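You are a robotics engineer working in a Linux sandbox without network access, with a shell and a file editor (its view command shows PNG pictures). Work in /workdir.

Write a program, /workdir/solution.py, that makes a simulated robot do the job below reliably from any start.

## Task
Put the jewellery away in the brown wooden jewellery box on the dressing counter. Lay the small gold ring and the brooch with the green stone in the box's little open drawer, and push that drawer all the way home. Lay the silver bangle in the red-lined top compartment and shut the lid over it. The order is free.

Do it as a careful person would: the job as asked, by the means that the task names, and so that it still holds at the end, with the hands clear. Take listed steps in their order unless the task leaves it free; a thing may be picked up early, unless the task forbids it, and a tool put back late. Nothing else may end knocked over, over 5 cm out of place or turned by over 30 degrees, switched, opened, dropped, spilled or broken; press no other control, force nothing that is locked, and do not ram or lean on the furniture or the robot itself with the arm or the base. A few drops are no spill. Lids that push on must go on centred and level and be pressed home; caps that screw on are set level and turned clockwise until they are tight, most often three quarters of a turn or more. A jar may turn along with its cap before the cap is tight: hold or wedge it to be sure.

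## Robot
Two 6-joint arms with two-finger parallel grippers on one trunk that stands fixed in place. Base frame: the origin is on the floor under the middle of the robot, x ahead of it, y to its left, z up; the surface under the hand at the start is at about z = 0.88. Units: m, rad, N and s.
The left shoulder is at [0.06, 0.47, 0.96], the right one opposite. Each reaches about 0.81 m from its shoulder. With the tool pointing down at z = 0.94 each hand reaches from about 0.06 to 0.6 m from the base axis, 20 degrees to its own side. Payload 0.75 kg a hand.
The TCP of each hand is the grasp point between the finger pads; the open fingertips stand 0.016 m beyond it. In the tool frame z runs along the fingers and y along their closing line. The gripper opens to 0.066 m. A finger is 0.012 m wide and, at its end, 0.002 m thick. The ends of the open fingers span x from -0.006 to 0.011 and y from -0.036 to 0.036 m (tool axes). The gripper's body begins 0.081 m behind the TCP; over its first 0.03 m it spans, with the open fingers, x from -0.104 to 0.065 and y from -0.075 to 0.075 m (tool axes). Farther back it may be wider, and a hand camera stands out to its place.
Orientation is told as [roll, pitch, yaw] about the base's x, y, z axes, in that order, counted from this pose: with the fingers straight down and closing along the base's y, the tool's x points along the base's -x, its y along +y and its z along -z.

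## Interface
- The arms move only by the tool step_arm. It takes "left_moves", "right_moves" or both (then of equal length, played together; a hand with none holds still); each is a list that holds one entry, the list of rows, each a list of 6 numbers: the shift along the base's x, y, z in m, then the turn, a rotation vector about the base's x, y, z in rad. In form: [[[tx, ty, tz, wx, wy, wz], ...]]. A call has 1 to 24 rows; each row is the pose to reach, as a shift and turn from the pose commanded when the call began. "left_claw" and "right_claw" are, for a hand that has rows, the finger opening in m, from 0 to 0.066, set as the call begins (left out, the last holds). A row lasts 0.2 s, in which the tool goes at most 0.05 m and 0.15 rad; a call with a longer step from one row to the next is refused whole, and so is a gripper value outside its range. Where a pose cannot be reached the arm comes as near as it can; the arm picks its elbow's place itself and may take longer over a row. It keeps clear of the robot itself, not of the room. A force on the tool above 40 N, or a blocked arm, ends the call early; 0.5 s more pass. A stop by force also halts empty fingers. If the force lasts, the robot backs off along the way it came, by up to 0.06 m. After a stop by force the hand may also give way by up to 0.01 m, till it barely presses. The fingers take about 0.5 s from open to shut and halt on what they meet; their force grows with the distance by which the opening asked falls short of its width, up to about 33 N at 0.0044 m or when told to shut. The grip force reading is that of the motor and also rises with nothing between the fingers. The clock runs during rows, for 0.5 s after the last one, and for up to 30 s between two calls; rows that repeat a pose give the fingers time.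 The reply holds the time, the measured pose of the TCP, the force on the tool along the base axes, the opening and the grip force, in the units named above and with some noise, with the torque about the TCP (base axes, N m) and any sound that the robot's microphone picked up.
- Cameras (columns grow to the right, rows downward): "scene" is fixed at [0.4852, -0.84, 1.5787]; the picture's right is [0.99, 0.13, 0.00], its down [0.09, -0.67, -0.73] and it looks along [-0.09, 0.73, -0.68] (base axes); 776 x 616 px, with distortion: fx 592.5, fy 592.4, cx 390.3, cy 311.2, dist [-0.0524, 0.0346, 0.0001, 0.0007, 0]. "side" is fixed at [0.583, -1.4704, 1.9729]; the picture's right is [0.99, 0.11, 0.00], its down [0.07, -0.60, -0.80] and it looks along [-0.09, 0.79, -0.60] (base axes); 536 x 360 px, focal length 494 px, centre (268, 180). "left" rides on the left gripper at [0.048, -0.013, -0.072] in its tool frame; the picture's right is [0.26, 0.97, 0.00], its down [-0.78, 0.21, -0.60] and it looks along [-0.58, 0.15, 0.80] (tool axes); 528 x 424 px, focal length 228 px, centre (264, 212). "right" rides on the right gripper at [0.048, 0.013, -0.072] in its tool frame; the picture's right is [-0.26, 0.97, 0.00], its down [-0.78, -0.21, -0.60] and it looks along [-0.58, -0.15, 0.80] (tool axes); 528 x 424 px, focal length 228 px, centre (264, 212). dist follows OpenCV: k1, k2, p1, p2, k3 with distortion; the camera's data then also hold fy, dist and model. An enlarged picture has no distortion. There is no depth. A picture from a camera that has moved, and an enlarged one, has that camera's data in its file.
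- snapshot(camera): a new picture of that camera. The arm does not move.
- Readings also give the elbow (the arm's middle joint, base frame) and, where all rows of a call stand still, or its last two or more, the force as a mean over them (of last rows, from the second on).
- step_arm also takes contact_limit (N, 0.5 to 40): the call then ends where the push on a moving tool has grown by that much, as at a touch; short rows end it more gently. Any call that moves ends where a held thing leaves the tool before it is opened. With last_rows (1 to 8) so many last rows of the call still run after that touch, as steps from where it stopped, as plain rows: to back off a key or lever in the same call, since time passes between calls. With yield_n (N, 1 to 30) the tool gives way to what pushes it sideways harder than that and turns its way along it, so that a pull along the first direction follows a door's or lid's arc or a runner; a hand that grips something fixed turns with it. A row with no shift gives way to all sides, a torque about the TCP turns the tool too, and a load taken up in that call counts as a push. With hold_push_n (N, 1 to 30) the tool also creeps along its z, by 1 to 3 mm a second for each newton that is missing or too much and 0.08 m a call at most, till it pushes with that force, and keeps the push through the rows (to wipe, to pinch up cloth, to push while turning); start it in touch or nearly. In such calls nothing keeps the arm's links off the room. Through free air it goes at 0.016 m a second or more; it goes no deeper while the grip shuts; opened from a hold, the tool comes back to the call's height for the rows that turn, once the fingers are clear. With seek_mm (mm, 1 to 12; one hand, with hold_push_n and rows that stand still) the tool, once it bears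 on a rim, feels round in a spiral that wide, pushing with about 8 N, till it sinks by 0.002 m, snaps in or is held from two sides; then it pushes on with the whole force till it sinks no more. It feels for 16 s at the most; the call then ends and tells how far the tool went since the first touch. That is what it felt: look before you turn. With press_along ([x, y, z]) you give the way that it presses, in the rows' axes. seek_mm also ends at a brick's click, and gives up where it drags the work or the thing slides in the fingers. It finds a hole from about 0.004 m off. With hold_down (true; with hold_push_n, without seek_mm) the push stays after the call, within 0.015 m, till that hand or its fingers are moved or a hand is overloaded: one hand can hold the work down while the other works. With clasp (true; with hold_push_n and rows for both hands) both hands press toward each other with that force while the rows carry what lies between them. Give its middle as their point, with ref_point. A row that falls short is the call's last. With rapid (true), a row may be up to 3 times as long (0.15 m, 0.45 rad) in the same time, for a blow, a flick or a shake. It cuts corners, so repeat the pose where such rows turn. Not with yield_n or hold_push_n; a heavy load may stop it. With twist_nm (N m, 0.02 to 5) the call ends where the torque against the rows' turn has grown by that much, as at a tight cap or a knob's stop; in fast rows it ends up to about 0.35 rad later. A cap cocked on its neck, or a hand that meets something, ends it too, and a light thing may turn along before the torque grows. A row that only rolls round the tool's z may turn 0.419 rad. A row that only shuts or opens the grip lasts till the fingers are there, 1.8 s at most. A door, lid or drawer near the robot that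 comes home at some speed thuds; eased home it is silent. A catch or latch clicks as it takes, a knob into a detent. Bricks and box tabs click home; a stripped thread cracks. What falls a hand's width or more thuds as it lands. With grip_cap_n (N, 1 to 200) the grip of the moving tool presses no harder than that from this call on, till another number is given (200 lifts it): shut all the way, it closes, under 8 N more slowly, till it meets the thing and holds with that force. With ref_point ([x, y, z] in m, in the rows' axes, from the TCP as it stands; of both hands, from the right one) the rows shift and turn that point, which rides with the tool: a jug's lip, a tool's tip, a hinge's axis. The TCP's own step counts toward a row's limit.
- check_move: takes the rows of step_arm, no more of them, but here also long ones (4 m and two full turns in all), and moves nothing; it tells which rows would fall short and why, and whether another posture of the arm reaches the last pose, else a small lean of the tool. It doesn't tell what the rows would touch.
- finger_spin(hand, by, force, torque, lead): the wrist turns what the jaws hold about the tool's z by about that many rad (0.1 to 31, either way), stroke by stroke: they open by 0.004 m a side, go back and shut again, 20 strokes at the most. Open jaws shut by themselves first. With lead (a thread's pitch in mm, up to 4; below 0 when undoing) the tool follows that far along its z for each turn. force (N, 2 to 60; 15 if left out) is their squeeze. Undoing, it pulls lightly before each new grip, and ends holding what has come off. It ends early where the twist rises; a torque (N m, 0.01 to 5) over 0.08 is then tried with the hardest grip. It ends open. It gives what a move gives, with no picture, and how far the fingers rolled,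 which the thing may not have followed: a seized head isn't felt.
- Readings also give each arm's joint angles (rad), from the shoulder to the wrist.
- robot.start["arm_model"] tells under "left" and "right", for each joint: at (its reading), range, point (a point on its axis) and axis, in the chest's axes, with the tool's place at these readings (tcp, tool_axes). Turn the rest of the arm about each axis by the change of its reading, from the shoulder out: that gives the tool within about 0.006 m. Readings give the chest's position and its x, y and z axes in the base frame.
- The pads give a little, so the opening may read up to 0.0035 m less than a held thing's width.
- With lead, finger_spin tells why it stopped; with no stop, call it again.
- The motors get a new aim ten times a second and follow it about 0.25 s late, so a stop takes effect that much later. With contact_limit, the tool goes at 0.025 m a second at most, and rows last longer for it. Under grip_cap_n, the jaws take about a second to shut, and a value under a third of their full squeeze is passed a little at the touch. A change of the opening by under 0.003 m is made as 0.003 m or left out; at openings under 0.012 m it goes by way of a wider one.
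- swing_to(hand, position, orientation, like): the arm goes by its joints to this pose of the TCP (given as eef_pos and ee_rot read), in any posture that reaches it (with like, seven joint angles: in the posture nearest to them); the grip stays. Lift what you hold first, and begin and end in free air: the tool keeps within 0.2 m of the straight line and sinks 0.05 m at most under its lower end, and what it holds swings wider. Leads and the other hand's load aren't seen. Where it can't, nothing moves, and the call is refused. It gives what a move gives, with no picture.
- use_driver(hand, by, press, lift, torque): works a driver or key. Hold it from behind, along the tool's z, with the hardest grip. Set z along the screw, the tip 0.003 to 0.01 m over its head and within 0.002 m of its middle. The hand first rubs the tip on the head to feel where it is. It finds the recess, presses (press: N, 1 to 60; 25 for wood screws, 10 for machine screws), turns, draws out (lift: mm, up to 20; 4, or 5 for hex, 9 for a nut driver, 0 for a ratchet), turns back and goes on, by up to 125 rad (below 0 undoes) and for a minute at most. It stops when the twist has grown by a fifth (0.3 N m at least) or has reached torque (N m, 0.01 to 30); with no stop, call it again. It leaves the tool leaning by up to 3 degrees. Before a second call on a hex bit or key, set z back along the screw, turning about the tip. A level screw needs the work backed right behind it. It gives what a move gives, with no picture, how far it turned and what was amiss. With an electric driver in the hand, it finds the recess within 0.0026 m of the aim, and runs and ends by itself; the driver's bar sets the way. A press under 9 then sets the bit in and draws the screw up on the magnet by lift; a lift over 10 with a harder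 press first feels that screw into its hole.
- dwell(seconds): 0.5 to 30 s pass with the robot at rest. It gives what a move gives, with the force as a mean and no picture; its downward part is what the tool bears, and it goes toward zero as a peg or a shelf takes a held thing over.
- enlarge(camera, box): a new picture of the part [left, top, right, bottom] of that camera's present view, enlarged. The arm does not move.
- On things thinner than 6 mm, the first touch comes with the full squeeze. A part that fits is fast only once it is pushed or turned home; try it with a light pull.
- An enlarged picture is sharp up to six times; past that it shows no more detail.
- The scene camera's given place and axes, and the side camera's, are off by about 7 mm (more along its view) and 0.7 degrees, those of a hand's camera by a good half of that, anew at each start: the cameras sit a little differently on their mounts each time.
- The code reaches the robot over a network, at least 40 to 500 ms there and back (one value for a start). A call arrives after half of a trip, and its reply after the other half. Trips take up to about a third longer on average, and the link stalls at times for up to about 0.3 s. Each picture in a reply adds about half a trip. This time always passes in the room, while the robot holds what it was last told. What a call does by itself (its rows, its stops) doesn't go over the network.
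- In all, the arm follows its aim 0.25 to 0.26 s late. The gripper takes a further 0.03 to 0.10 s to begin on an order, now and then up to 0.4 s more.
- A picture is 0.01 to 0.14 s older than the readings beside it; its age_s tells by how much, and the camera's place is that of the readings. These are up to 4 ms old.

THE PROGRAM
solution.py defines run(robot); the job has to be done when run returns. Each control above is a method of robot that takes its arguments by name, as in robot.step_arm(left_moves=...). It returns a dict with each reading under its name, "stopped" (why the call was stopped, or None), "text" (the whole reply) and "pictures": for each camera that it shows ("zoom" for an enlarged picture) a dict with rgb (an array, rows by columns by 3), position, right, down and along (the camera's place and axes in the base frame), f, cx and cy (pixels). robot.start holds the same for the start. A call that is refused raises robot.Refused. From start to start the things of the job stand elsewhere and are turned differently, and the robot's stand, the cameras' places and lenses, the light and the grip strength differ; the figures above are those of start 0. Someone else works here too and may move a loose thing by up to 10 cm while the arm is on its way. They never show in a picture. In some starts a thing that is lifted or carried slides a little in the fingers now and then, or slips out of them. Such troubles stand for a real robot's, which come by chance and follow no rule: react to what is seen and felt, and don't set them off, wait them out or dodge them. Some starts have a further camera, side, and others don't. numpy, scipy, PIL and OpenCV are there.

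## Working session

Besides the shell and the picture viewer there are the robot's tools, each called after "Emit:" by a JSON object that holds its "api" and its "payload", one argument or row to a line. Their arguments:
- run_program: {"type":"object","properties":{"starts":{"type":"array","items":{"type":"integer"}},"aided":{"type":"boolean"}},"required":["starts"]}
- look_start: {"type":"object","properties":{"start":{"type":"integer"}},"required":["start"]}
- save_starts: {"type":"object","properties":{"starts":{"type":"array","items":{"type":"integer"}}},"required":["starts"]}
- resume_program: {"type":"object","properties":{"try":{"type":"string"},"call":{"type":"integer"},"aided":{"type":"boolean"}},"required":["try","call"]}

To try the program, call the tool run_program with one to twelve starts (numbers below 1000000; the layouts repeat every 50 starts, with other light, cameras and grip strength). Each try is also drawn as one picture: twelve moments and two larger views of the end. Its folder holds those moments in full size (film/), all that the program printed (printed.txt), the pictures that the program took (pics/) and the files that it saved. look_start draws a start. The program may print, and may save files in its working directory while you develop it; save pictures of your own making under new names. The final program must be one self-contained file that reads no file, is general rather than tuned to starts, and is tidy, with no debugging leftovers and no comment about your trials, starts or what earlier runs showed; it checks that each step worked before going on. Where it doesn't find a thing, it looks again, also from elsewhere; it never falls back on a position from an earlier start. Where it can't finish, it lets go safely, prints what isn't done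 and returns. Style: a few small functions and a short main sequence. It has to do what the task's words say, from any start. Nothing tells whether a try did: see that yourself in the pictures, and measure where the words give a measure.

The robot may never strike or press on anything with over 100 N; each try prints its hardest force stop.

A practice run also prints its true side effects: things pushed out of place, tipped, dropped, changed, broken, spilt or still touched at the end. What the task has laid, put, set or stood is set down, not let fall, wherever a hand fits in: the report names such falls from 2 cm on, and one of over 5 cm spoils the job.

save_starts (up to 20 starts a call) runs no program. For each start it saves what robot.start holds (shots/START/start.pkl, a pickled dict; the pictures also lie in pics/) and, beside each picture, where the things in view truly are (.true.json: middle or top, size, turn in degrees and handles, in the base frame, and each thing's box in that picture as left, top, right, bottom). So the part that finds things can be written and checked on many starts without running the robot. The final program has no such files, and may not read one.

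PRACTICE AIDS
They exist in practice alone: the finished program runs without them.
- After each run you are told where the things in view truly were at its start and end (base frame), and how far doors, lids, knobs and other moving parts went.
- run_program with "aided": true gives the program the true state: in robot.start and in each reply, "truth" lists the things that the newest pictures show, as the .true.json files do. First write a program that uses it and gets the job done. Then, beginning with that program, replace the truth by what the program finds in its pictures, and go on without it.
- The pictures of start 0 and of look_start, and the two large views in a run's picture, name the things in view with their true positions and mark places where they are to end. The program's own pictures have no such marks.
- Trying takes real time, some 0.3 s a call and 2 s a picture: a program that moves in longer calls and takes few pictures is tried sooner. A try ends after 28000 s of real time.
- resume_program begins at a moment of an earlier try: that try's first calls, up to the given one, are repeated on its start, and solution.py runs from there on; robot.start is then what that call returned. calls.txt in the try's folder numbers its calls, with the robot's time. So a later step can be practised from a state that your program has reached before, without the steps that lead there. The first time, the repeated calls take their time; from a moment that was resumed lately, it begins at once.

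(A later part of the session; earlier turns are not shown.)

```bash
cd /workdir; cat > summ.py <<'E'
import pickle,json,glob,numpy as np,os
for s in sorted(int(x) for x in os.listdir('shots')):
    d=pickle.load(open(f'shots/{s}/start.pkl','rb'))
    T={}
    for f in glob.glob(f'shots/{s}/pics/*.true.json'):
        for t in json.load(open(f))['things']: T[t['name']]=t
    g=lambda n:T.get(n,{})
    print(s,list(d['pictures']),d['pictures']['scene']['position'],d['pictures']['scene']['rgb'].shape,round(d['pictures']['scene']['f']),d['pictures']['right']['rgb'].shape,d['pictures']['right']['f'],'chest',d['chest position'],d['right_eef_pos'],d['left_eef_pos'])
    print('   box',g('jewellery box').get('centre'),g('jewellery box').get('yaw'),g('jewellery box').get('size'),'dr',g('jewellery box drawer').get('now'),g('jewellery box drawer').get('axis'),'lid',g('jewellery box lid').get('now'))
    print('   ',[(n,g(n).get('centre'),g(n).get('size'),g(n).get('yaw')) for n in('ring','brooch','bangle')])
E
python3 summ.py
```

```text
0 ['scene', 'right', 'left', 'side'] [ 0.4852 -0.84    1.5787] (616, 776, 3) 592 (424, 528, 3) 228.4 chest [-0.0, 0.0, 0.96] [0.2769, -0.2205, 1.1562] [0.3006, 0.4704, 1.1579]
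   box [0.396, 0.03, 0.914] -46.0 [0.16, 0.096, 0.068] dr 0.06 [-0.72, -0.7, 0.0] lid 85.0
    [('ring', [0.575, -0.395, 0.887], [0.025, 0.025, 0.006], 180.0), ('brooch', [0.552, -0.357, 0.887], [0.036, 0.034, 0.006], -160.0), ('bangle', [0.56, -0.46, 0.888], [0.073, 0.074, 0.011], 180.0)]
1 ['scene', 'right', 'left', 'side'] [-0.1405  0.2733  1.6863] (616, 776, 3) 685 (424, 528, 3) 228.4 chest [-0.0001, -0.0002, 0.96] [0.3007, -0.4705, 1.1583] [0.2732, 0.2263, 1.1559]
   box [0.359, 0.191, 0.914] -107.0 [0.16, 0.096, 0.068] dr 0.06 [-0.96, 0.3, 0.0] lid 85.0
    [('ring', [0.575, -0.195, 0.887], [0.025, 0.025, 0.006], 180.0), ('brooch', [0.552, -0.157, 0.887], [0.036, 0.034, 0.006], -160.0), ('bangle', [0.56, -0.26, 0.888], [0.073, 0.074, 0.011], -180.0)]
2 ['scene', 'right', 'left', 'side'] [ 0.5628 -0.6416  1.6639] (616, 776, 3) 528 (424, 528, 3) 228.4 chest [0.0001, 0.0, 0.96] [0.2756, -0.0914, 1.1555] [0.2923, 0.2012, 1.156]
   box [0.403, 0.242, 0.914] -64.0 [0.16, 0.096, 0.068] dr 0.06 [-0.9, -0.44, 0.0] lid 85.0
    [('ring', [0.575, -0.295, 0.887], [0.025, 0.025, 0.006], 180.0), ('brooch', [0.552, -0.257, 0.887], [0.036, 0.034, 0.006], -160.0), ('bangle', [0.56, -0.36, 0.888], [0.073, 0.074, 0.011], -180.0)]
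3 ['scene', 'right', 'left', 'side'] [ 0.7292 -0.6259  1.5813] (616, 776, 3) 594 (424, 528, 3) 228.4 chest [-0.0001, -0.0, 0.96] [0.2569, -0.1343, 1.1755] [0.2751, 0.0918, 1.1552]
   box [0.325, 0.153, 0.914] -33.0 [0.16, 0.096, 0.068] dr 0.06 [-0.54, -0.84, 0.0] lid 85.0
    [('ring', [0.575, -0.295, 0.887], [0.025, 0.025, 0.006], 180.0), ('brooch', [0.552, -0.257, 0.887], [0.036, 0.034, 0.006], -160.0), ('bangle', [0.56, -0.36, 0.888], [0.073, 0.074, 0.011], 180.0)]
4 ['scene', 'right', 'left', 'side'] [0.8336 0.382  1.5762] (616, 776, 3) 698 (424, 528, 3) 228.4 chest [0.0001, -0.0, 0.96] [0.2754, -0.0925, 1.155] [0.2923, 0.2003, 1.1556]
   box [0.33, 0.144, 0.914] -170.0 [0.16, 0.096, 0.068] dr 0.06 [-0.18, 0.98, 0.0] lid 85.0
    [('ring', [0.575, -0.195, 0.887], [0.025, 0.025, 0.006], 180.0), ('brooch', [0.552, -0.157, 0.887], [0.036, 0.034, 0.006], -160.0), ('bangle', [0.56, -0.26, 0.888], [0.073, 0.074, 0.011], 180.0)]
5 ['scene', 'right', 'left', 'side'] [0.7684 0.4705 1.7448] (616, 776, 3) 779 (424, 528, 3) 228.4 chest [0.0, -0.0002, 0.9598] [0.2739, -0.2248, 1.1559] [0.3001, 0.4703, 1.1582]
   box [0.327, -0.069, 0.914] 90.0 [0.16, 0.096, 0.068] dr 0.06 [1.0, 0.0, 0.0] lid 85.0
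    [('ring', [0.525, -0.345, 0.887], [0.025, 0.025, 0.006], 180.0), ('brooch', [0.502, -0.307, 0.887], [0.036, 0.034, 0.006], -160.0), ('bangle', [0.51, -0.41, 0.888], [0.073, 0.074, 0.011], -180.0)]
6 ['scene', 'right', 'left', 'side'] [-0.0812 -0.3738  1.8466] (616, 776, 3) 757 (424, 528, 3) 228.4 chest [-0.0, 0.0001, 0.9601] [0.2808, -0.2165, 1.1564] [0.3007, 0.4704, 1.158]
   box [0.363, 0.018, 0.914] -61.0 [0.16, 0.096, 0.068] dr 0.06 [-0.87, -0.49, 0.0] lid 85.0
    [('ring', [0.575, -0.345, 0.887], [0.025, 0.025, 0.006], 180.0), ('brooch', [0.552, -0.307, 0.887], [0.036, 0.034, 0.006], -160.0), ('bangle', [0.56, -0.41, 0.888], [0.073, 0.074, 0.011], 180.0)]
7 ['scene', 'right', 'left', 'side'] [0.7687 0.2155 1.7124] (616, 776, 3) 715 (424, 528, 3) 228.4 chest [-0.0, -0.0002, 0.9598] [0.3004, -0.47, 1.158] [0.2625, 0.1239, 1.1553]
   box [0.31, 0.154, 0.914] 106.0 [0.16, 0.096, 0.068] dr 0.06 [0.96, 0.28, 0.0] lid 85.0
    [('ring', [0.525, -0.245, 0.887], [0.025, 0.025, 0.006], 180.0), ('brooch', [0.502, -0.207, 0.887], [0.036, 0.034, 0.006], -160.0), ('bangle', [0.51, -0.31, 0.888], [0.073, 0.074, 0.011], -180.0)]
8 ['scene', 'right', 'left', 'side'] [-0.153  -0.5652  1.7238] (616, 776, 3) 660 (424, 528, 3) 228.4 chest [-0.0, -0.0001, 0.9599] [0.3079, -0.1768, 1.1558] [0.3001, 0.4697, 1.1576]
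   box [0.292, 0.044, 0.914] -100.0 [0.16, 0.096, 0.068] dr 0.06 [-0.98, 0.18, 0.0] lid 85.0
    [('ring', [0.525, -0.345, 0.887], [0.025, 0.025, 0.006], 180.0), ('brooch', [0.502, -0.307, 0.887], [0.036, 0.034, 0.006], -160.0), ('bangle', [0.51, -0.41, 0.888], [0.073, 0.074, 0.011], 180.0)]
9 ['scene', 'right', 'left', 'side'] [ 0.4766 -0.6654  1.7076] (616, 776, 3) 570 (424, 528, 3) 228.4 chest [-0.0001, -0.0001, 0.9599] [0.3009, -0.47, 1.1583] [0.2565, 0.1361, 1.1556]
   box [0.409, 0.207, 0.914] -56.0 [0.16, 0.096, 0.068] dr 0.06 [-0.83, -0.56, 0.0] lid 85.0
    [('ring', [0.575, -0.295, 0.887], [0.025, 0.025, 0.006], 180.0), ('brooch', [0.552, -0.257, 0.887], [0.036, 0.034, 0.006], -160.0), ('bangle', [0.56, -0.36, 0.888], [0.073, 0.074, 0.011], -180.0)]
10 ['scene', 'right', 'left', 'side'] [ 0.6388 -0.4376  1.5978] (616, 776, 3) 648 (424, 528, 3) 228.4 chest [0.0001, 0.0001, 0.96] [0.2801, -0.0769, 1.1552] [0.2558, 0.137, 1.1557]
   box [0.291, 0.143, 0.914] 96.0 [0.16, 0.096, 0.068] dr 0.06 [1.0, 0.1, 0.0] lid 85.0
    [('ring', [0.525, -0.145, 0.887], [0.025, 0.025, 0.006], 180.0), ('brooch', [0.502, -0.107, 0.887], [0.036, 0.034, 0.006], -160.0), ('bangle', [0.51, -0.21, 0.888], [0.073, 0.074, 0.011], 180.0)]
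11 ['scene', 'right', 'left', 'side'] [0.281  0.5749 1.4553] (616, 776, 3) 702 (424, 528, 3) 228.4 chest [0.0001, 0.0, 0.96] [0.2882, -0.2058, 1.1557] [0.2768, 0.0894, 1.1549]
   box [0.342, 0.034, 0.914] 135.0 [0.16, 0.096, 0.068] dr 0.06 [0.71, 0.71, 0.0] lid 85.0
    [('ring', [0.525, -0.345, 0.887], [0.025, 0.025, 0.006], 180.0), ('brooch', [0.502, -0.307, 0.887], [0.036, 0.034, 0.006], -160.0), ('bangle', [0.51, -0.41, 0.888], [0.073, 0.074, 0.011], 180.0)]
12 ['scene', 'right', 'left', 'side'] [0.6642 0.7332 1.5878] (616, 776, 3) 779 (424, 528, 3) 228.4 chest [0.0, -0.0002, 0.96] [0.2896, -0.2042, 1.1563] [0.3002, 0.4705, 1.158]
   box [0.361, -0.011, 0.914] 118.0 [0.16, 0.096, 0.068] dr 0.06 [0.88, 0.47, 0.0] lid 85.0
    [('ring', [0.525, -0.345, 0.887], [0.025, 0.025, 0.006], 180.0), ('brooch', [0.502, -0.307, 0.887], [0.036, 0.034, 0.006], -160.0), ('bangle', [0.51, -0.41, 0.888], [0.073, 0.074, 0.011], -180.0)]
13 ['scene', 'right', 'left', 'side'] [0.2814 0.6869 1.7539] (616, 776, 3) 779 (424, 528, 3) 228.4 chest [0.0001, -0.0, 0.9599] [0.2683, -0.2315, 1.1569] [0.3001, 0.4697, 1.1577]
   box [0.308, -0.044, 0.914] 154.0 [0.16, 0.096, 0.068] dr 0.06 [0.43, 0.9, 0.0] lid 85.0
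    [('ring', [0.525, -0.395, 0.887], [0.025, 0.025, 0.006], 180.0), ('brooch', [0.502, -0.357, 0.887], [0.036, 0.034, 0.006], -160.0), ('bangle', [0.51, -0.46, 0.888], [0.073, 0.074, 0.011], -180.0)]
14 ['scene', 'right', 'left', 'side'] [ 0.0257 -0.5815  1.7116] (616, 776, 3) 750 (424, 528, 3) 228.4 chest [0.0001, 0.0001, 0.9601] [0.3257, -0.3015, 1.1562] [0.3006, 0.47, 1.1584]
   box [0.353, -0.017, 0.914] -60.0 [0.16, 0.096, 0.068] dr 0.06 [-0.87, -0.49, 0.0] lid 85.0
    [('ring', [0.525, -0.295, 0.887], [0.025, 0.025, 0.006], 180.0), ('brooch', [0.502, -0.257, 0.887], [0.036, 0.034, 0.006], -160.0), ('bangle', [0.51, -0.36, 0.888], [0.073, 0.074, 0.011], -180.0)]
15 ['scene', 'right', 'left', 'side'] [0.6324 0.6416 1.6686] (616, 776, 3) 671 (424, 528, 3) 228.4 chest [0.0, 0.0001, 0.96] [0.2346, -0.6749, 1.1496] [0.3008, 0.47, 1.1579]
   box None None None dr 0.06 [-0.01, 1.0, 0.0] lid 85.0
    [('ring', [0.525, -0.295, 0.887], [0.025, 0.025, 0.006], 180.0), ('brooch', [0.502, -0.257, 0.887], [0.036, 0.034, 0.006], -160.0), ('bangle', [0.51, -0.36, 0.888], [0.073, 0.074, 0.011], 180.0)]
16 ['scene', 'right', 'left', 'side'] [0.6738 0.7507 1.525 ] (616, 776, 3) 779 (424, 528, 3) 228.4 chest [0.0, 0.0002, 0.9601] [0.2725, -0.2263, 1.1564] [0.3, 0.47, 1.158]
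   box [0.323, -0.056, 0.914] 176.0 [0.16, 0.096, 0.068] dr 0.06 [0.07, 1.0, 0.0] lid 85.0
    [('ring', [0.525, -0.345, 0.887], [0.025, 0.025, 0.006], 180.0), ('brooch', [0.502, -0.307, 0.887], [0.036, 0.034, 0.006], -160.0), ('bangle', [0.51, -0.41, 0.888], [0.073, 0.074, 0.011], -180.0)]
17 ['scene', 'right', 'left', 'side'] [-0.1062 -0.5936  1.7048] (616, 776, 3) 641 (424, 528, 3) 228.4 chest [-0.0001, -0.0, 0.9601] [0.2755, -0.2224, 1.1562] [0.2827, 0.0707, 1.1534]
   box [0.272, 0.087, 0.914] 16.0 [0.16, 0.096, 0.068] dr 0.06 [0.27, -0.96, 0.0] lid 85.0
    [('ring', [0.525, -0.395, 0.887], [0.025, 0.025, 0.006], 180.0), ('brooch', [0.502, -0.357, 0.887], [0.036, 0.034, 0.006], -160.0), ('bangle', [0.51, -0.46, 0.888], [0.073, 0.074, 0.011], 180.0)]
18 ['scene', 'right', 'left', 'side'] [-0.0657  0.491   1.5762] (616, 776, 3) 699 (424, 528, 3) 228.4 chest [0.0001, -0.0001, 0.96] [0.2785, -0.082, 1.1553] [0.2964, 0.1946, 1.1559]
   box [0.312, 0.167, 0.914] -95.0 [0.16, 0.096, 0.068] dr 0.06 [-1.0, 0.09, 0.0] lid 85.0
    [('ring', [0.575, -0.195, 0.887], [0.025, 0.025, 0.006], 180.0), ('brooch', [0.552, -0.157, 0.887], [0.036, 0.034, 0.006], -160.0), ('bangle', [0.56, -0.26, 0.888], [0.073, 0.074, 0.011], -180.0)]
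19 ['scene', 'right', 'left', 'side'] [ 0.6062 -0.654   1.6385] (616, 776, 3) 727 (424, 528, 3) 228.4 chest [0.0002, -0.0, 0.9599] [0.3006, -0.4703, 1.1583] [0.3114, 0.1702, 1.1561]
   box [0.319, 0.173, 0.914] 77.0 [0.16, 0.096, 0.068] dr 0.06 [0.98, -0.22, 0.0] lid 85.0
    [('ring', [0.525, -0.145, 0.887], [0.025, 0.025, 0.006], 180.0), ('brooch', [0.502, -0.107, 0.887], [0.036, 0.034, 0.006], -160.0), ('bangle', [0.51, -0.21, 0.888], [0.073, 0.074, 0.011], -180.0)]
20 ['scene', 'right', 'left', 'side'] [ 0.5321 -0.7054  1.6447] (616, 776, 3) 653 (424, 528, 3) 228.4 chest [0.0, 0.0002, 0.9602] [0.3005, -0.4702, 1.1582] [0.2572, 0.1342, 1.1556]
   box [0.412, 0.192, 0.914] -69.0 [0.16, 0.096, 0.068] dr 0.06 [-0.93, -0.36, 0.0] lid 85.0
    [('ring', [0.675, -0.195, 0.887], [0.025, 0.025, 0.006], 180.0), ('brooch', [0.652, -0.157, 0.887], [0.036, 0.034, 0.006], -160.0), ('bangle', [0.66, -0.26, 0.888], [0.073, 0.074, 0.011], -180.0)]
21 ['scene', 'right', 'left', 'side'] [0.7403 0.4321 1.5415] (616, 776, 3) 582 (424, 528, 3) 228.4 chest [0.0001, 0.0001, 0.9599] [0.3061, -0.1787, 1.1557] [0.2788, 0.082, 1.1553]
   box [0.282, 0.069, 0.914] -160.0 [0.16, 0.096, 0.068] dr 0.06 [-0.35, 0.94, 0.0] lid 85.0
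    [('ring', [0.525, -0.395, 0.887], [0.025, 0.025, 0.006], 180.0), ('brooch', [0.502, -0.357, 0.887], [0.036, 0.034, 0.006], -160.0), ('bangle', [0.51, -0.46, 0.888], [0.073, 0.074, 0.011], 180.0)]
22 ['scene', 'right', 'left', 'side'] [0.5913 0.625  1.5065] (616, 776, 3) 684 (424, 528, 3) 228.4 chest [-0.0001, 0.0001, 0.96] [0.3003, -0.47, 1.1581] [0.3042, 0.1824, 1.1561]
   box [0.314, 0.184, 0.914] 122.0 [0.16, 0.096, 0.068] dr 0.06 [0.85, 0.53, 0.0] lid 85.0
    [('ring', [0.575, -0.195, 0.887], [0.025, 0.025, 0.006], 180.0), ('brooch', [0.552, -0.157, 0.887], [0.036, 0.034, 0.006], -160.0), ('bangle', [0.56, -0.26, 0.888], [0.073, 0.074, 0.011], -180.0)]
23 ['scene', 'right', 'left', 'side'] [0.4566 0.4705 1.723 ] (616, 776, 3) 656 (424, 528, 3) 228.4 chest [0.0001, -0.0002, 0.96] [0.3008, -0.4698, 1.1583] [0.2926, 0.2004, 1.1556]
   box [0.316, 0.173, 0.914] 157.0 [0.16, 0.096, 0.068] dr 0.06 [0.38, 0.92, 0.0] lid 85.0
    [('ring', [0.575, -0.195, 0.887], [0.025, 0.025, 0.006], 180.0), ('brooch', [0.552, -0.157, 0.887], [0.036, 0.034, 0.006], -160.0), ('bangle', [0.56, -0.26, 0.888], [0.073, 0.074, 0.011], -180.0)]
24 ['scene', 'right', 'left', 'side'] [ 0.7203 -0.5617  1.7636] (616, 776, 3) 519 (424, 528, 3) 228.4 chest [-0.0001, -0.0001, 0.9601] [0.2761, -0.2224, 1.1565] [0.3003, 0.4703, 1.158]
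   box [0.273, 0.068, 0.914] 57.0 [0.16, 0.096, 0.068] dr 0.06 [0.84, -0.54, 0.0] lid 85.0
    [('ring', [0.525, -0.395, 0.887], [0.025, 0.025, 0.006], 180.0), ('brooch', [0.502, -0.357, 0.887], [0.036, 0.034, 0.006], -160.0), ('bangle', [0.51, -0.46, 0.888], [0.073, 0.074, 0.011], -180.0)]
25 ['scene', 'right', 'left', 'side'] [ 0.2606 -0.8136  1.7511] (616, 776, 3) 779 (424, 528, 3) 228.4 chest [-0.0002, -0.0, 0.9599] [0.2633, -0.6465, 1.1483] [0.2625, 0.1242, 1.1558]
   box [0.347, 0.171, 0.914] -54.0 [0.16, 0.096, 0.068] dr 0.06 [-0.81, -0.59, 0.0] lid 85.0
    [('ring', [0.575, -0.295, 0.887], [0.025, 0.025, 0.006], 180.0), ('brooch', [0.552, -0.257, 0.887], [0.036, 0.034, 0.006], -160.0), ('bangle', [0.56, -0.36, 0.888], [0.073, 0.074, 0.011], -180.0)]
26 ['scene', 'right', 'left', 'side'] [0.3548 0.6117 1.8211] (616, 776, 3) 779 (424, 528, 3) 228.4 chest [0.0, 0.0, 0.96] [0.2837, -0.3076, 1.1564] [0.3004, 0.4697, 1.1586]
   box [0.323, -0.047, 0.914] -80.0 [0.16, 0.096, 0.068] dr 0.06 [-0.98, -0.18, 0.0] lid 85.0
    [('ring', [0.525, -0.345, 0.887], [0.025, 0.025, 0.006], 180.0), ('brooch', [0.502, -0.307, 0.887], [0.036, 0.034, 0.006], -160.0), ('bangle', [0.51, -0.41, 0.888], [0.073, 0.074, 0.011], -180.0)]
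27 ['scene', 'right', 'left', 'side'] [0.3439 0.8575 1.7466] (616, 776, 3) 779 (424, 528, 3) 228.4 chest [-0.0, 0.0, 0.9601] [0.2647, -0.1177, 1.1556] [0.2743, 0.0975, 1.155]
   box [0.344, 0.094, 0.914] -111.0 [0.16, 0.096, 0.068] dr 0.06 [-0.93, 0.37, 0.0] lid 85.0
    [('ring', [0.525, -0.345, 0.887], [0.025, 0.025, 0.006], 180.0), ('brooch', [0.502, -0.307, 0.887], [0.036, 0.034, 0.006], -160.0), ('bangle', [0.51, -0.41, 0.888], [0.073, 0.074, 0.011], 180.0)]
28 ['scene', 'right', 'left', 'side'] [ 0.398  -0.6309  1.7449] (616, 776, 3) 620 (424, 528, 3) 228.4 chest [-0.0002, -0.0001, 0.9598] [0.3005, -0.4702, 1.158] [0.2981, 0.1923, 1.1558]
   box [0.285, 0.227, 0.914] 107.0 [0.16, 0.096, 0.068] dr 0.06 [0.96, 0.29, 0.0] lid 85.0
    [('ring', [0.525, -0.245, 0.887], [0.025, 0.025, 0.006], 180.0), ('brooch', [0.502, -0.207, 0.887], [0.036, 0.034, 0.006], -160.0), ('bangle', [0.51, -0.31, 0.888], [0.073, 0.074, 0.011], -180.0)]
29 ['scene', 'right', 'left', 'side'] [-0.1581  0.4343  1.5387] (616, 776, 3) 731 (424, 528, 3) 228.4 chest [0.0001, -0.0, 0.96] [0.3003, -0.4706, 1.1587] [0.2987, 0.1897, 1.1563]
   box [0.324, 0.136, 0.914] -128.0 [0.16, 0.096, 0.068] dr 0.06 [-0.79, 0.62, 0.0] lid 85.0
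    [('ring', [0.525, -0.145, 0.887], [0.025, 0.025, 0.006], 180.0), ('brooch', [0.502, -0.107, 0.887], [0.036, 0.034, 0.006], -160.0), ('bangle', [0.51, -0.21, 0.888], [0.073, 0.074, 0.011], -180.0)]
30 ['scene', 'right', 'left', 'side'] [0.8066 0.1116 1.7433] (616, 776, 3) 727 (424, 528, 3) 228.4 chest [0.0001, -0.0, 0.96] [0.3006, -0.4701, 1.158] [0.2925, 0.2, 1.1561]
   box [0.376, 0.123, 0.914] -156.0 [0.16, 0.096, 0.068] dr 0.06 [-0.41, 0.91, 0.0] lid 85.0
    [('ring', [0.575, -0.195, 0.887], [0.025, 0.025, 0.006], 180.0), ('brooch', [0.552, -0.157, 0.887], [0.036, 0.034, 0.006], -160.0), ('bangle', [0.56, -0.26, 0.888], [0.073, 0.074, 0.011], -180.0)]
31 ['scene', 'right', 'left', 'side'] [0.5737 0.4502 1.6426] (616, 776, 3) 735 (424, 528, 3) 228.4 chest [-0.0001, 0.0001, 0.9599] [0.2802, -0.0776, 1.1547] [0.2624, 0.1247, 1.1548]
   box [0.337, 0.158, 0.914] 78.0 [0.16, 0.096, 0.068] dr 0.06 [0.98, -0.21, 0.0] lid 85.0
    [('ring', [0.525, -0.145, 0.887], [0.025, 0.025, 0.006], 180.0), ('brooch', [0.502, -0.107, 0.887], [0.036, 0.034, 0.006], -160.0), ('bangle', [0.51, -0.21, 0.888], [0.073, 0.074, 0.011], 180.0)]
32 ['scene', 'right', 'left', 'side'] [ 0.7554 -0.1414  1.7123] (616, 776, 3) 643 (424, 528, 3) 228.4 chest [0.0001, -0.0001, 0.9599] [0.2774, -0.0859, 1.155] [0.2879, 0.2074, 1.1556]
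   box [0.358, 0.205, 0.914] 57.0 [0.16, 0.096, 0.068] dr 0.06 [0.84, -0.55, 0.0] lid 85.0
    [('ring', [0.525, -0.145, 0.887], [0.025, 0.025, 0.006], 180.0), ('brooch', [0.502, -0.107, 0.887], [0.036, 0.034, 0.006], -160.0), ('bangle', [0.51, -0.21, 0.888], [0.073, 0.074, 0.011], -180.0)]
33 ['scene', 'right', 'left', 'side'] [ 0.719  -0.443   1.7166] (616, 776, 3) 524 (424, 528, 3) 228.4 chest [-0.0001, -0.0001, 0.96] [0.2753, -0.2231, 1.1855] [0.2794, 0.0798, 1.1551]
   box [0.293, 0.087, 0.914] -27.0 [0.16, 0.096, 0.068] dr 0.06 [-0.46, -0.89, 0.0] lid 85.0
    [('ring', [0.525, -0.345, 0.887], [0.025, 0.025, 0.006], 180.0), ('brooch', [0.502, -0.307, 0.887], [0.036, 0.034, 0.006], -160.0), ('bangle', [0.51, -0.41, 0.888], [0.073, 0.074, 0.011], 180.0)]
34 ['scene', 'right', 'left', 'side'] [ 0.2797 -1.1713  1.6756] (616, 776, 3) 779 (424, 528, 3) 228.4 chest [-0.0, 0.0, 0.9599] [0.2615, -0.1248, 1.1554] [0.2777, 0.0843, 1.1553]
   box [0.394, 0.108, 0.914] -86.0 [0.16, 0.096, 0.068] dr 0.06 [-1.0, -0.06, 0.0] lid 85.0
    [('ring', [0.525, -0.395, 0.887], [0.025, 0.025, 0.006], 180.0), ('brooch', [0.502, -0.357, 0.887], [0.036, 0.034, 0.006], -160.0), ('bangle', [0.51, -0.46, 0.888], [0.073, 0.074, 0.011], -180.0)]
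35 ['scene', 'right', 'left', 'side'] [0.8001 0.4394 1.9623] (616, 776, 3) 779 (424, 528, 3) 228.4 chest [-0.0001, -0.0001, 0.9598] [0.3055, -0.1799, 1.156] [0.276, 0.0899, 1.1551]
   box [0.362, 0.093, 0.914] 21.0 [0.16, 0.096, 0.068] dr 0.06 [0.36, -0.93, 0.0] lid 85.0
    [('ring', [0.525, -0.345, 0.887], [0.025, 0.025, 0.006], 180.0), ('brooch', [0.502, -0.307, 0.887], [0.036, 0.034, 0.006], -160.0), ('bangle', [0.51, -0.41, 0.888], [0.073, 0.074, 0.011], 180.0)]
36 ['scene', 'right', 'left', 'side'] [ 0.757  -0.3148  1.7575] (616, 776, 3) 562 (424, 528, 3) 228.4 chest [0.0, 0.0001, 0.9601] [0.2693, -0.1072, 1.1551] [0.2647, 0.1189, 1.1554]
   box [0.305, 0.111, 0.914] 112.0 [0.16, 0.096, 0.068] dr 0.06 [0.93, 0.38, 0.0] lid 85.0
    [('ring', [0.525, -0.345, 0.887], [0.025, 0.025, 0.006], 180.0), ('brooch', [0.502, -0.307, 0.887], [0.036, 0.034, 0.006], -160.0), ('bangle', [0.51, -0.41, 0.888], [0.073, 0.074, 0.011], 180.0)]
37 ['scene', 'right', 'left', 'side'] [ 0.0328 -0.5051  1.7587] (616, 776, 3) 630 (424, 528, 3) 228.4 chest [0.0001, 0.0, 0.9599] [0.2773, -0.0872, 1.1558] [0.2683, 0.1115, 1.1552]
   box [0.327, 0.168, 0.914] -53.0 [0.16, 0.096, 0.068] dr 0.06 [-0.8, -0.6, 0.0] lid 85.0
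    [('ring', [0.575, -0.295, 0.887], [0.025, 0.025, 0.006], 180.0), ('brooch', [0.552, -0.257, 0.887], [0.036, 0.034, 0.006], -160.0), ('bangle', [0.56, -0.36, 0.888], [0.073, 0.074, 0.011], -180.0)]
38 ['scene', 'right', 'left', 'side'] [0.6006 0.6479 1.7471] (616, 776, 3) 728 (424, 528, 3) 228.4 chest [0.0002, -0.0001, 0.96] [0.2941, -0.1985, 1.1563] [0.3007, 0.4702, 1.1587]
   box [0.352, 0.008, 0.914] -169.0 [0.16, 0.096, 0.068] dr 0.06 [-0.18, 0.98, 0.0] lid 85.0
    [('ring', [0.575, -0.395, 0.887], [0.025, 0.025, 0.006], 180.0), ('brooch', [0.552, -0.357, 0.887], [0.036, 0.034, 0.006], -160.0), ('bangle', [0.56, -0.46, 0.888], [0.073, 0.074, 0.011], 180.0)]
39 ['scene', 'right', 'left', 'side'] [-0.0666 -0.6379  1.6738] (616, 776, 3) 704 (424, 528, 3) 228.4 chest [0.0001, 0.0001, 0.9599] [0.3065, -0.178, 1.1559] [0.3005, 0.4698, 1.1583]
   box [0.294, 0.083, 0.914] 29.0 [0.16, 0.096, 0.068] dr 0.06 [0.48, -0.87, 0.0] lid 85.0
    [('ring', [0.525, -0.345, 0.887], [0.025, 0.025, 0.006], 180.0), ('brooch', [0.502, -0.307, 0.887], [0.036, 0.034, 0.006], -160.0), ('bangle', [0.51, -0.41, 0.888], [0.073, 0.074, 0.011], 180.0)]
```

```bash
cd /workdir; mkdir -p v; cat > mont.py <<'E'
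import pickle,cv2,numpy as np,sys
def mont(ims,cols,w=None):
    if w: ims=[cv2.resize(i,(w,int(i.shape[0]*w/i.shape[1])),interpolation=cv2.INTER_AREA) for i in ims]
    H=max(i.shape[0] for i in ims);W=max(i.shape[1] for i in ims)
    rows=(len(ims)+cols-1)//cols
    o=np.zeros((rows*H,cols*W,3),np.uint8)
    for k,i in enumerate(ims): o[k//cols*H:k//cols*H+i.shape[0],k%cols*W:k%cols*W+i.shape[1]]=i
    return o
if __name__=='__main__':
    cam=sys.argv[1]; ss=[int(x) for x in sys.argv[3:]]
    ims=[]
    for s in ss:
        d=pickle.load(open(f'shots/{s}/start.pkl','rb'))
        i=d['pictures'][cam]['rgb'][:,:,::-1].copy()
        cv2.putText(i,str(s),(10,40),0,1.3,(0,0,255),3); ims.append(i)
    cv2.imwrite(sys.argv[2],mont(ims,3,640))
E
python3 mont.py scene v/m1.png 1 2 3 4 5 6 7 8 9; python3 mont.py scene v/m2.png 10 11 12 13 14 15 16 17 18
```

```text
(no output)
```

View /workdir/v/m1.png

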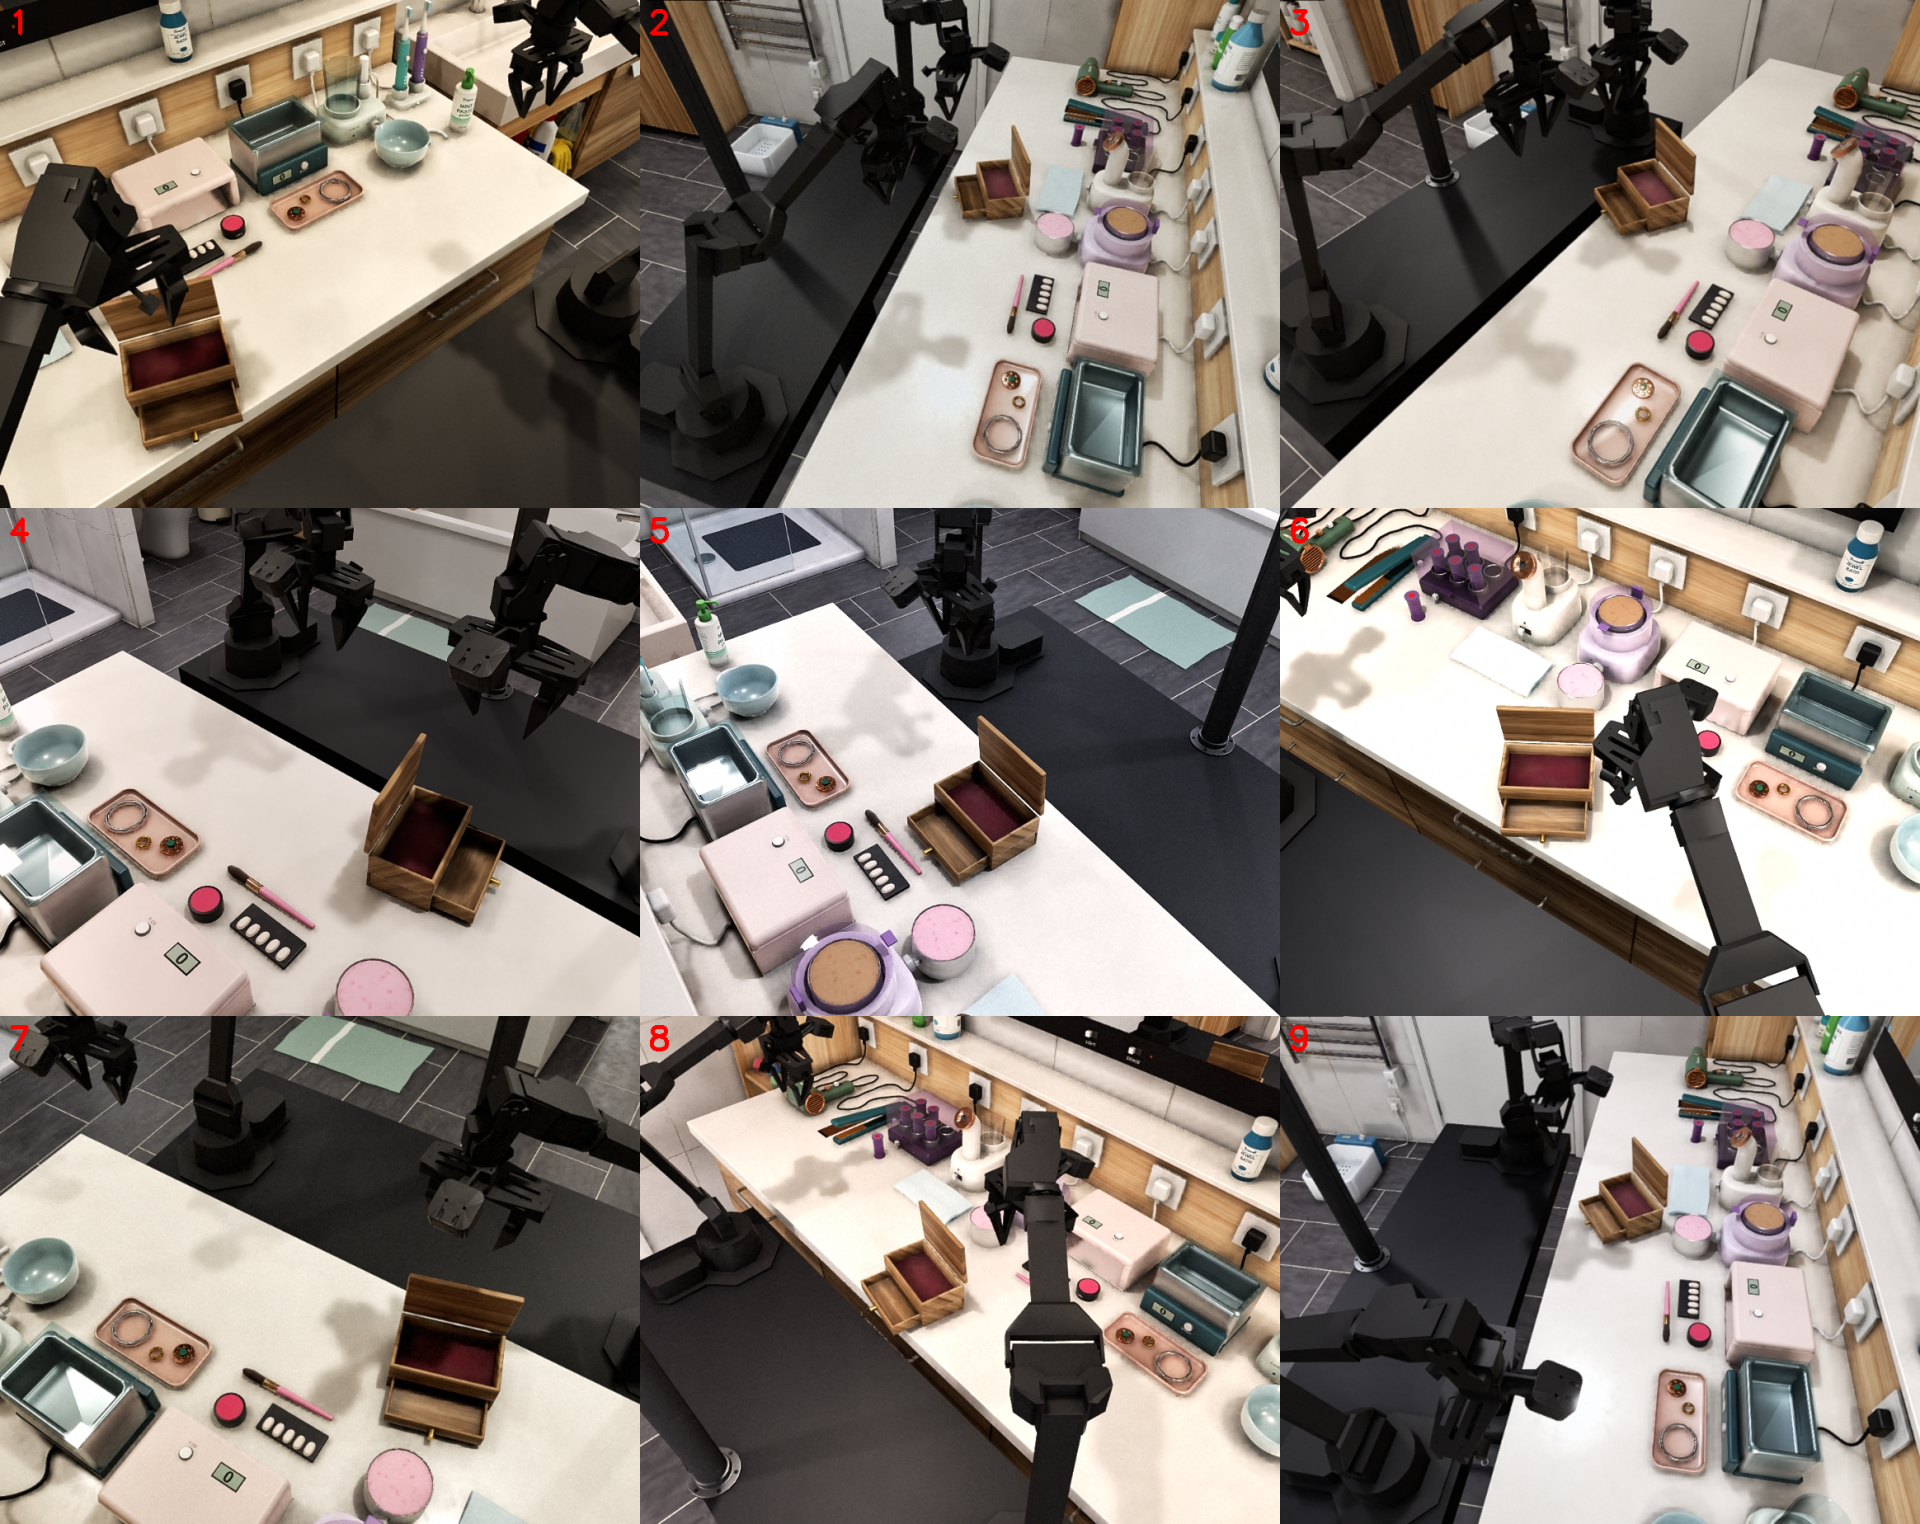

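View /workdir/v/m2.png

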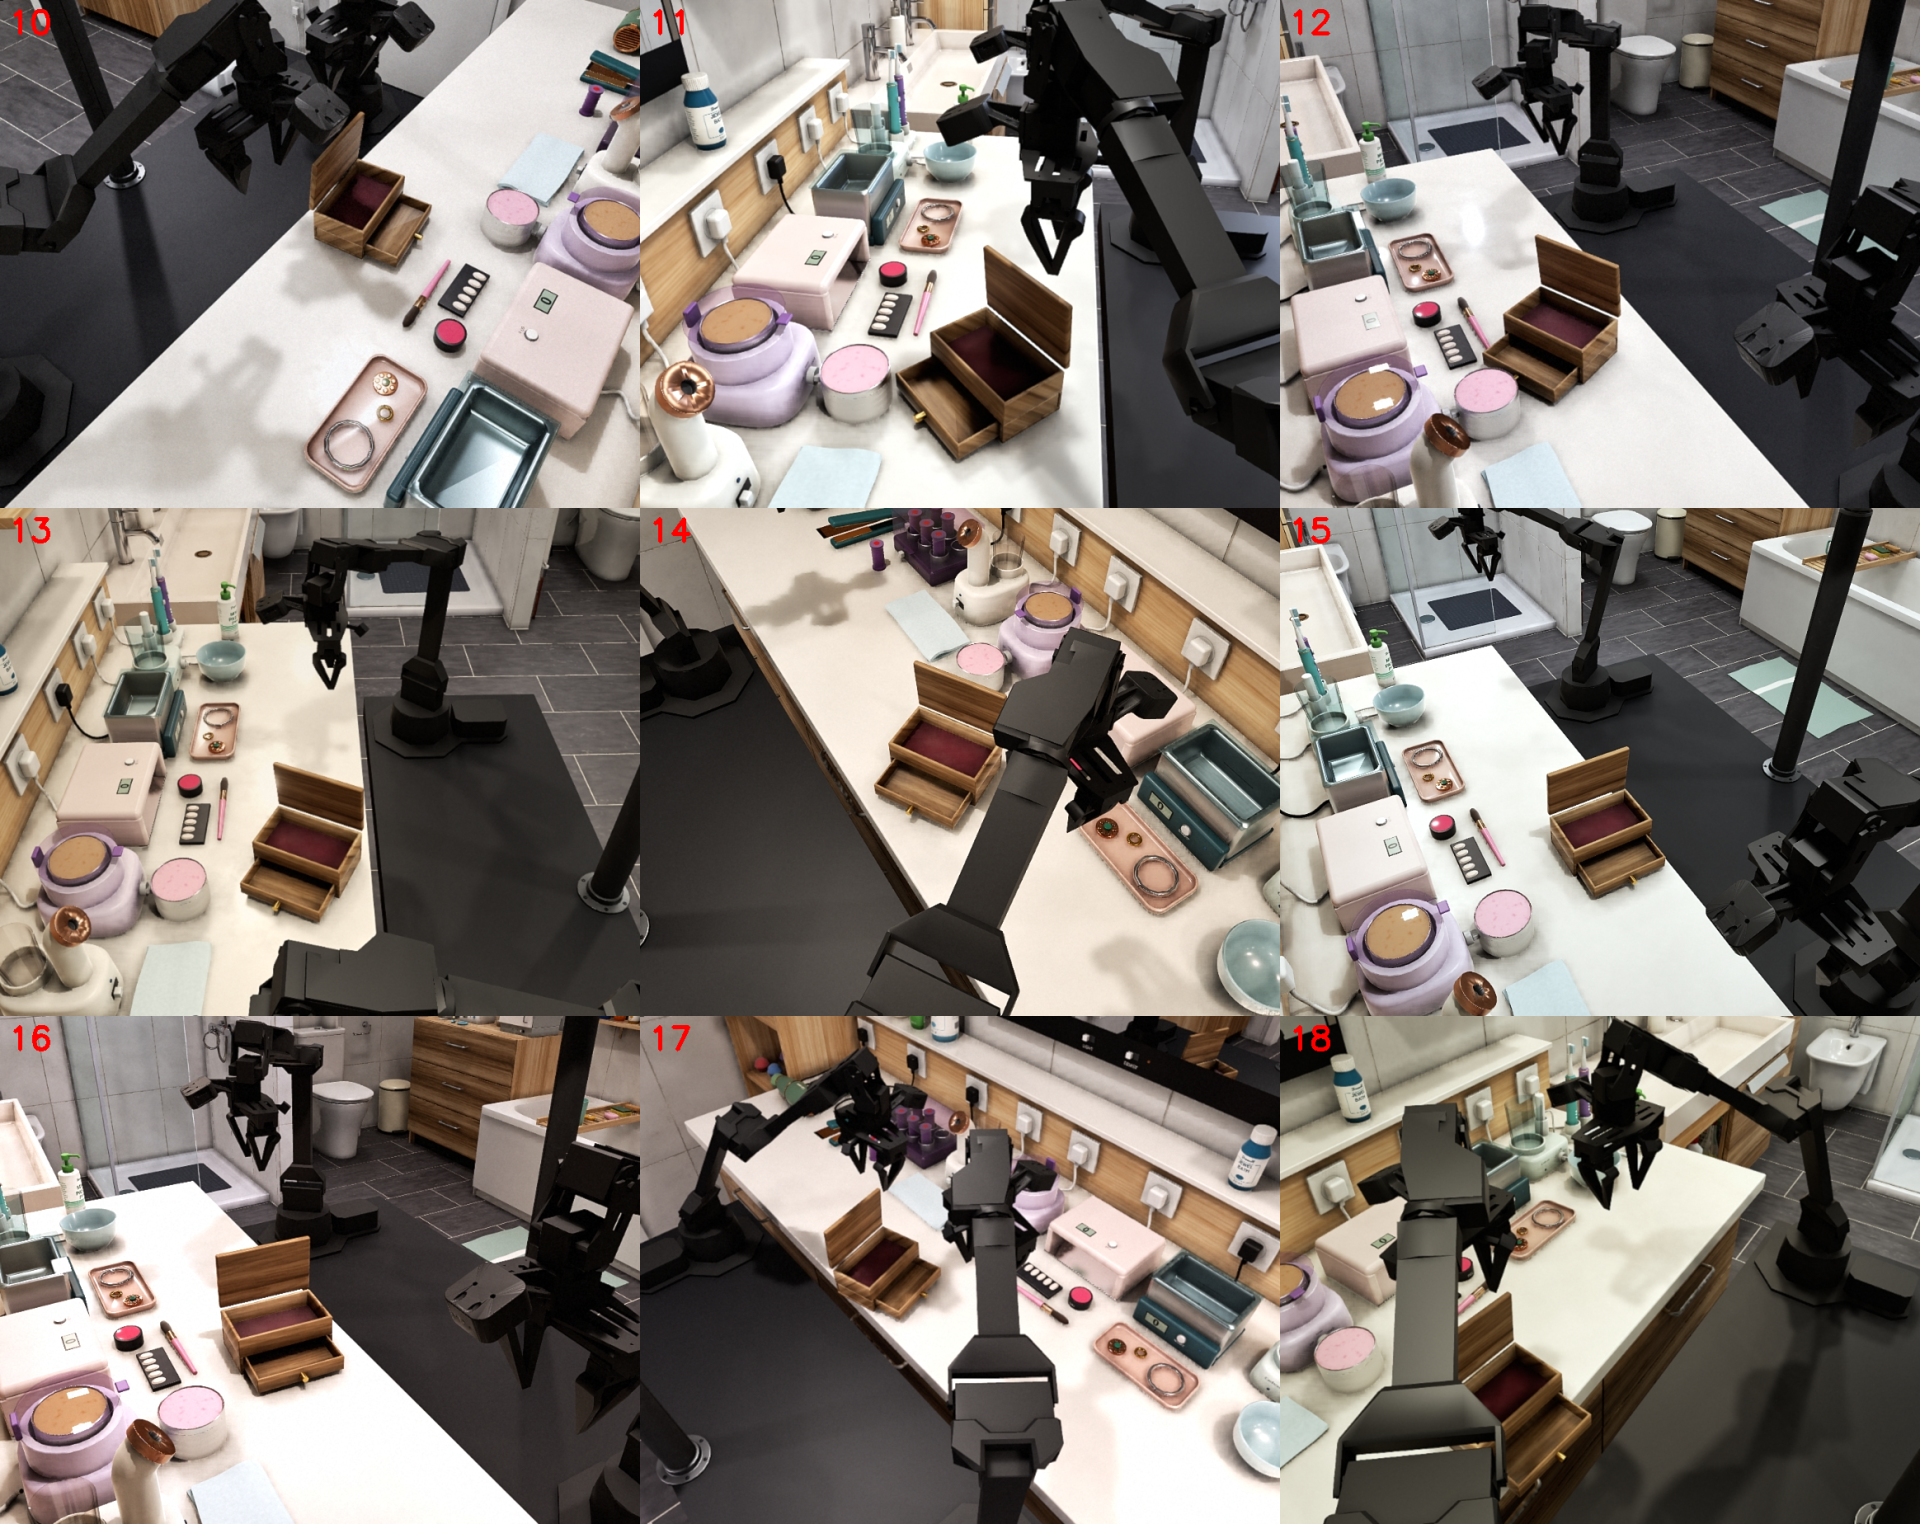

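```bash
cd /workdir; pip list 2>/dev/null | head -40; cat > solution.py <<'E'
import numpy as np, pickle, time, os
from scipy.spatial.transform import Rotation as Rot
def proj(c,P):
    d=np.array(P)-c['position']
    return np.array([c['cx']+c['f']*(d@c['right'])/(d@c['along']),c['cy']+c['f']*(d@c['down'])/(d@c['along'])])
def run(robot):
    log=[]
    s=robot.start
    print(os.getcwd())
    T={t['name']:t for t in s['truth']} if isinstance(s['truth'],list) else s['truth']
    print(T.keys())
    def zoom(cam,P,r):
        u,v=proj(s['pictures'][cam],P)
        t=time.time()
        o=robot.enlarge(camera=cam,box=[int(u-r),int(v-r*.8),int(u+r),int(v+r*.8)])
        print('zoom',time.time()-t,o['text'][:300],{k:(v if k!='rgb' else v.shape) for k,v in o['pictures']['zoom'].items()})
        log.append(o)
    zoom('scene',[.38,.02,.94],100)
    zoom('scene',[.56,-.41,.89],95)
    zoom('scene',[.28,-.22,1.21],110)
    t=time.time()
    o=robot.step_arm(right_moves=[[[.25*k/10,-.17*k/10,-.15*k/10,0,0,0] for k in range(1,11)]])
    print(time.time()-t,o['text'],o['pictures'].keys(),o.keys());log.append(o)
    o=robot.dwell(seconds=1);print(o['text'])
    o=robot.snapshot(camera='right');print(o['text'],o['pictures'].keys());log.append(o)
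    o=robot.enlarge(camera='right',box=[132,60,396,272]);log.append(o)
    print({k:(v if k!='rgb' else v.shape) for k,v in o['pictures']['zoom'].items()})
    o=robot.check_move(right_moves=[[[.3,0,0,0,0,0]]]);print(o['text'],o.keys())
    o=robot.step_arm(right_moves=[[[0,0,0,0,0,0]]*3],right_claw=0.0);print(o['text']);log.append(o)
    o=robot.snapshot(camera='right');log.append(o)
    zoom('scene',[.53,-.39,1.06],150)
    pickle.dump(log,open('log.pkl','wb'))
E
```

```text
(no output)
```

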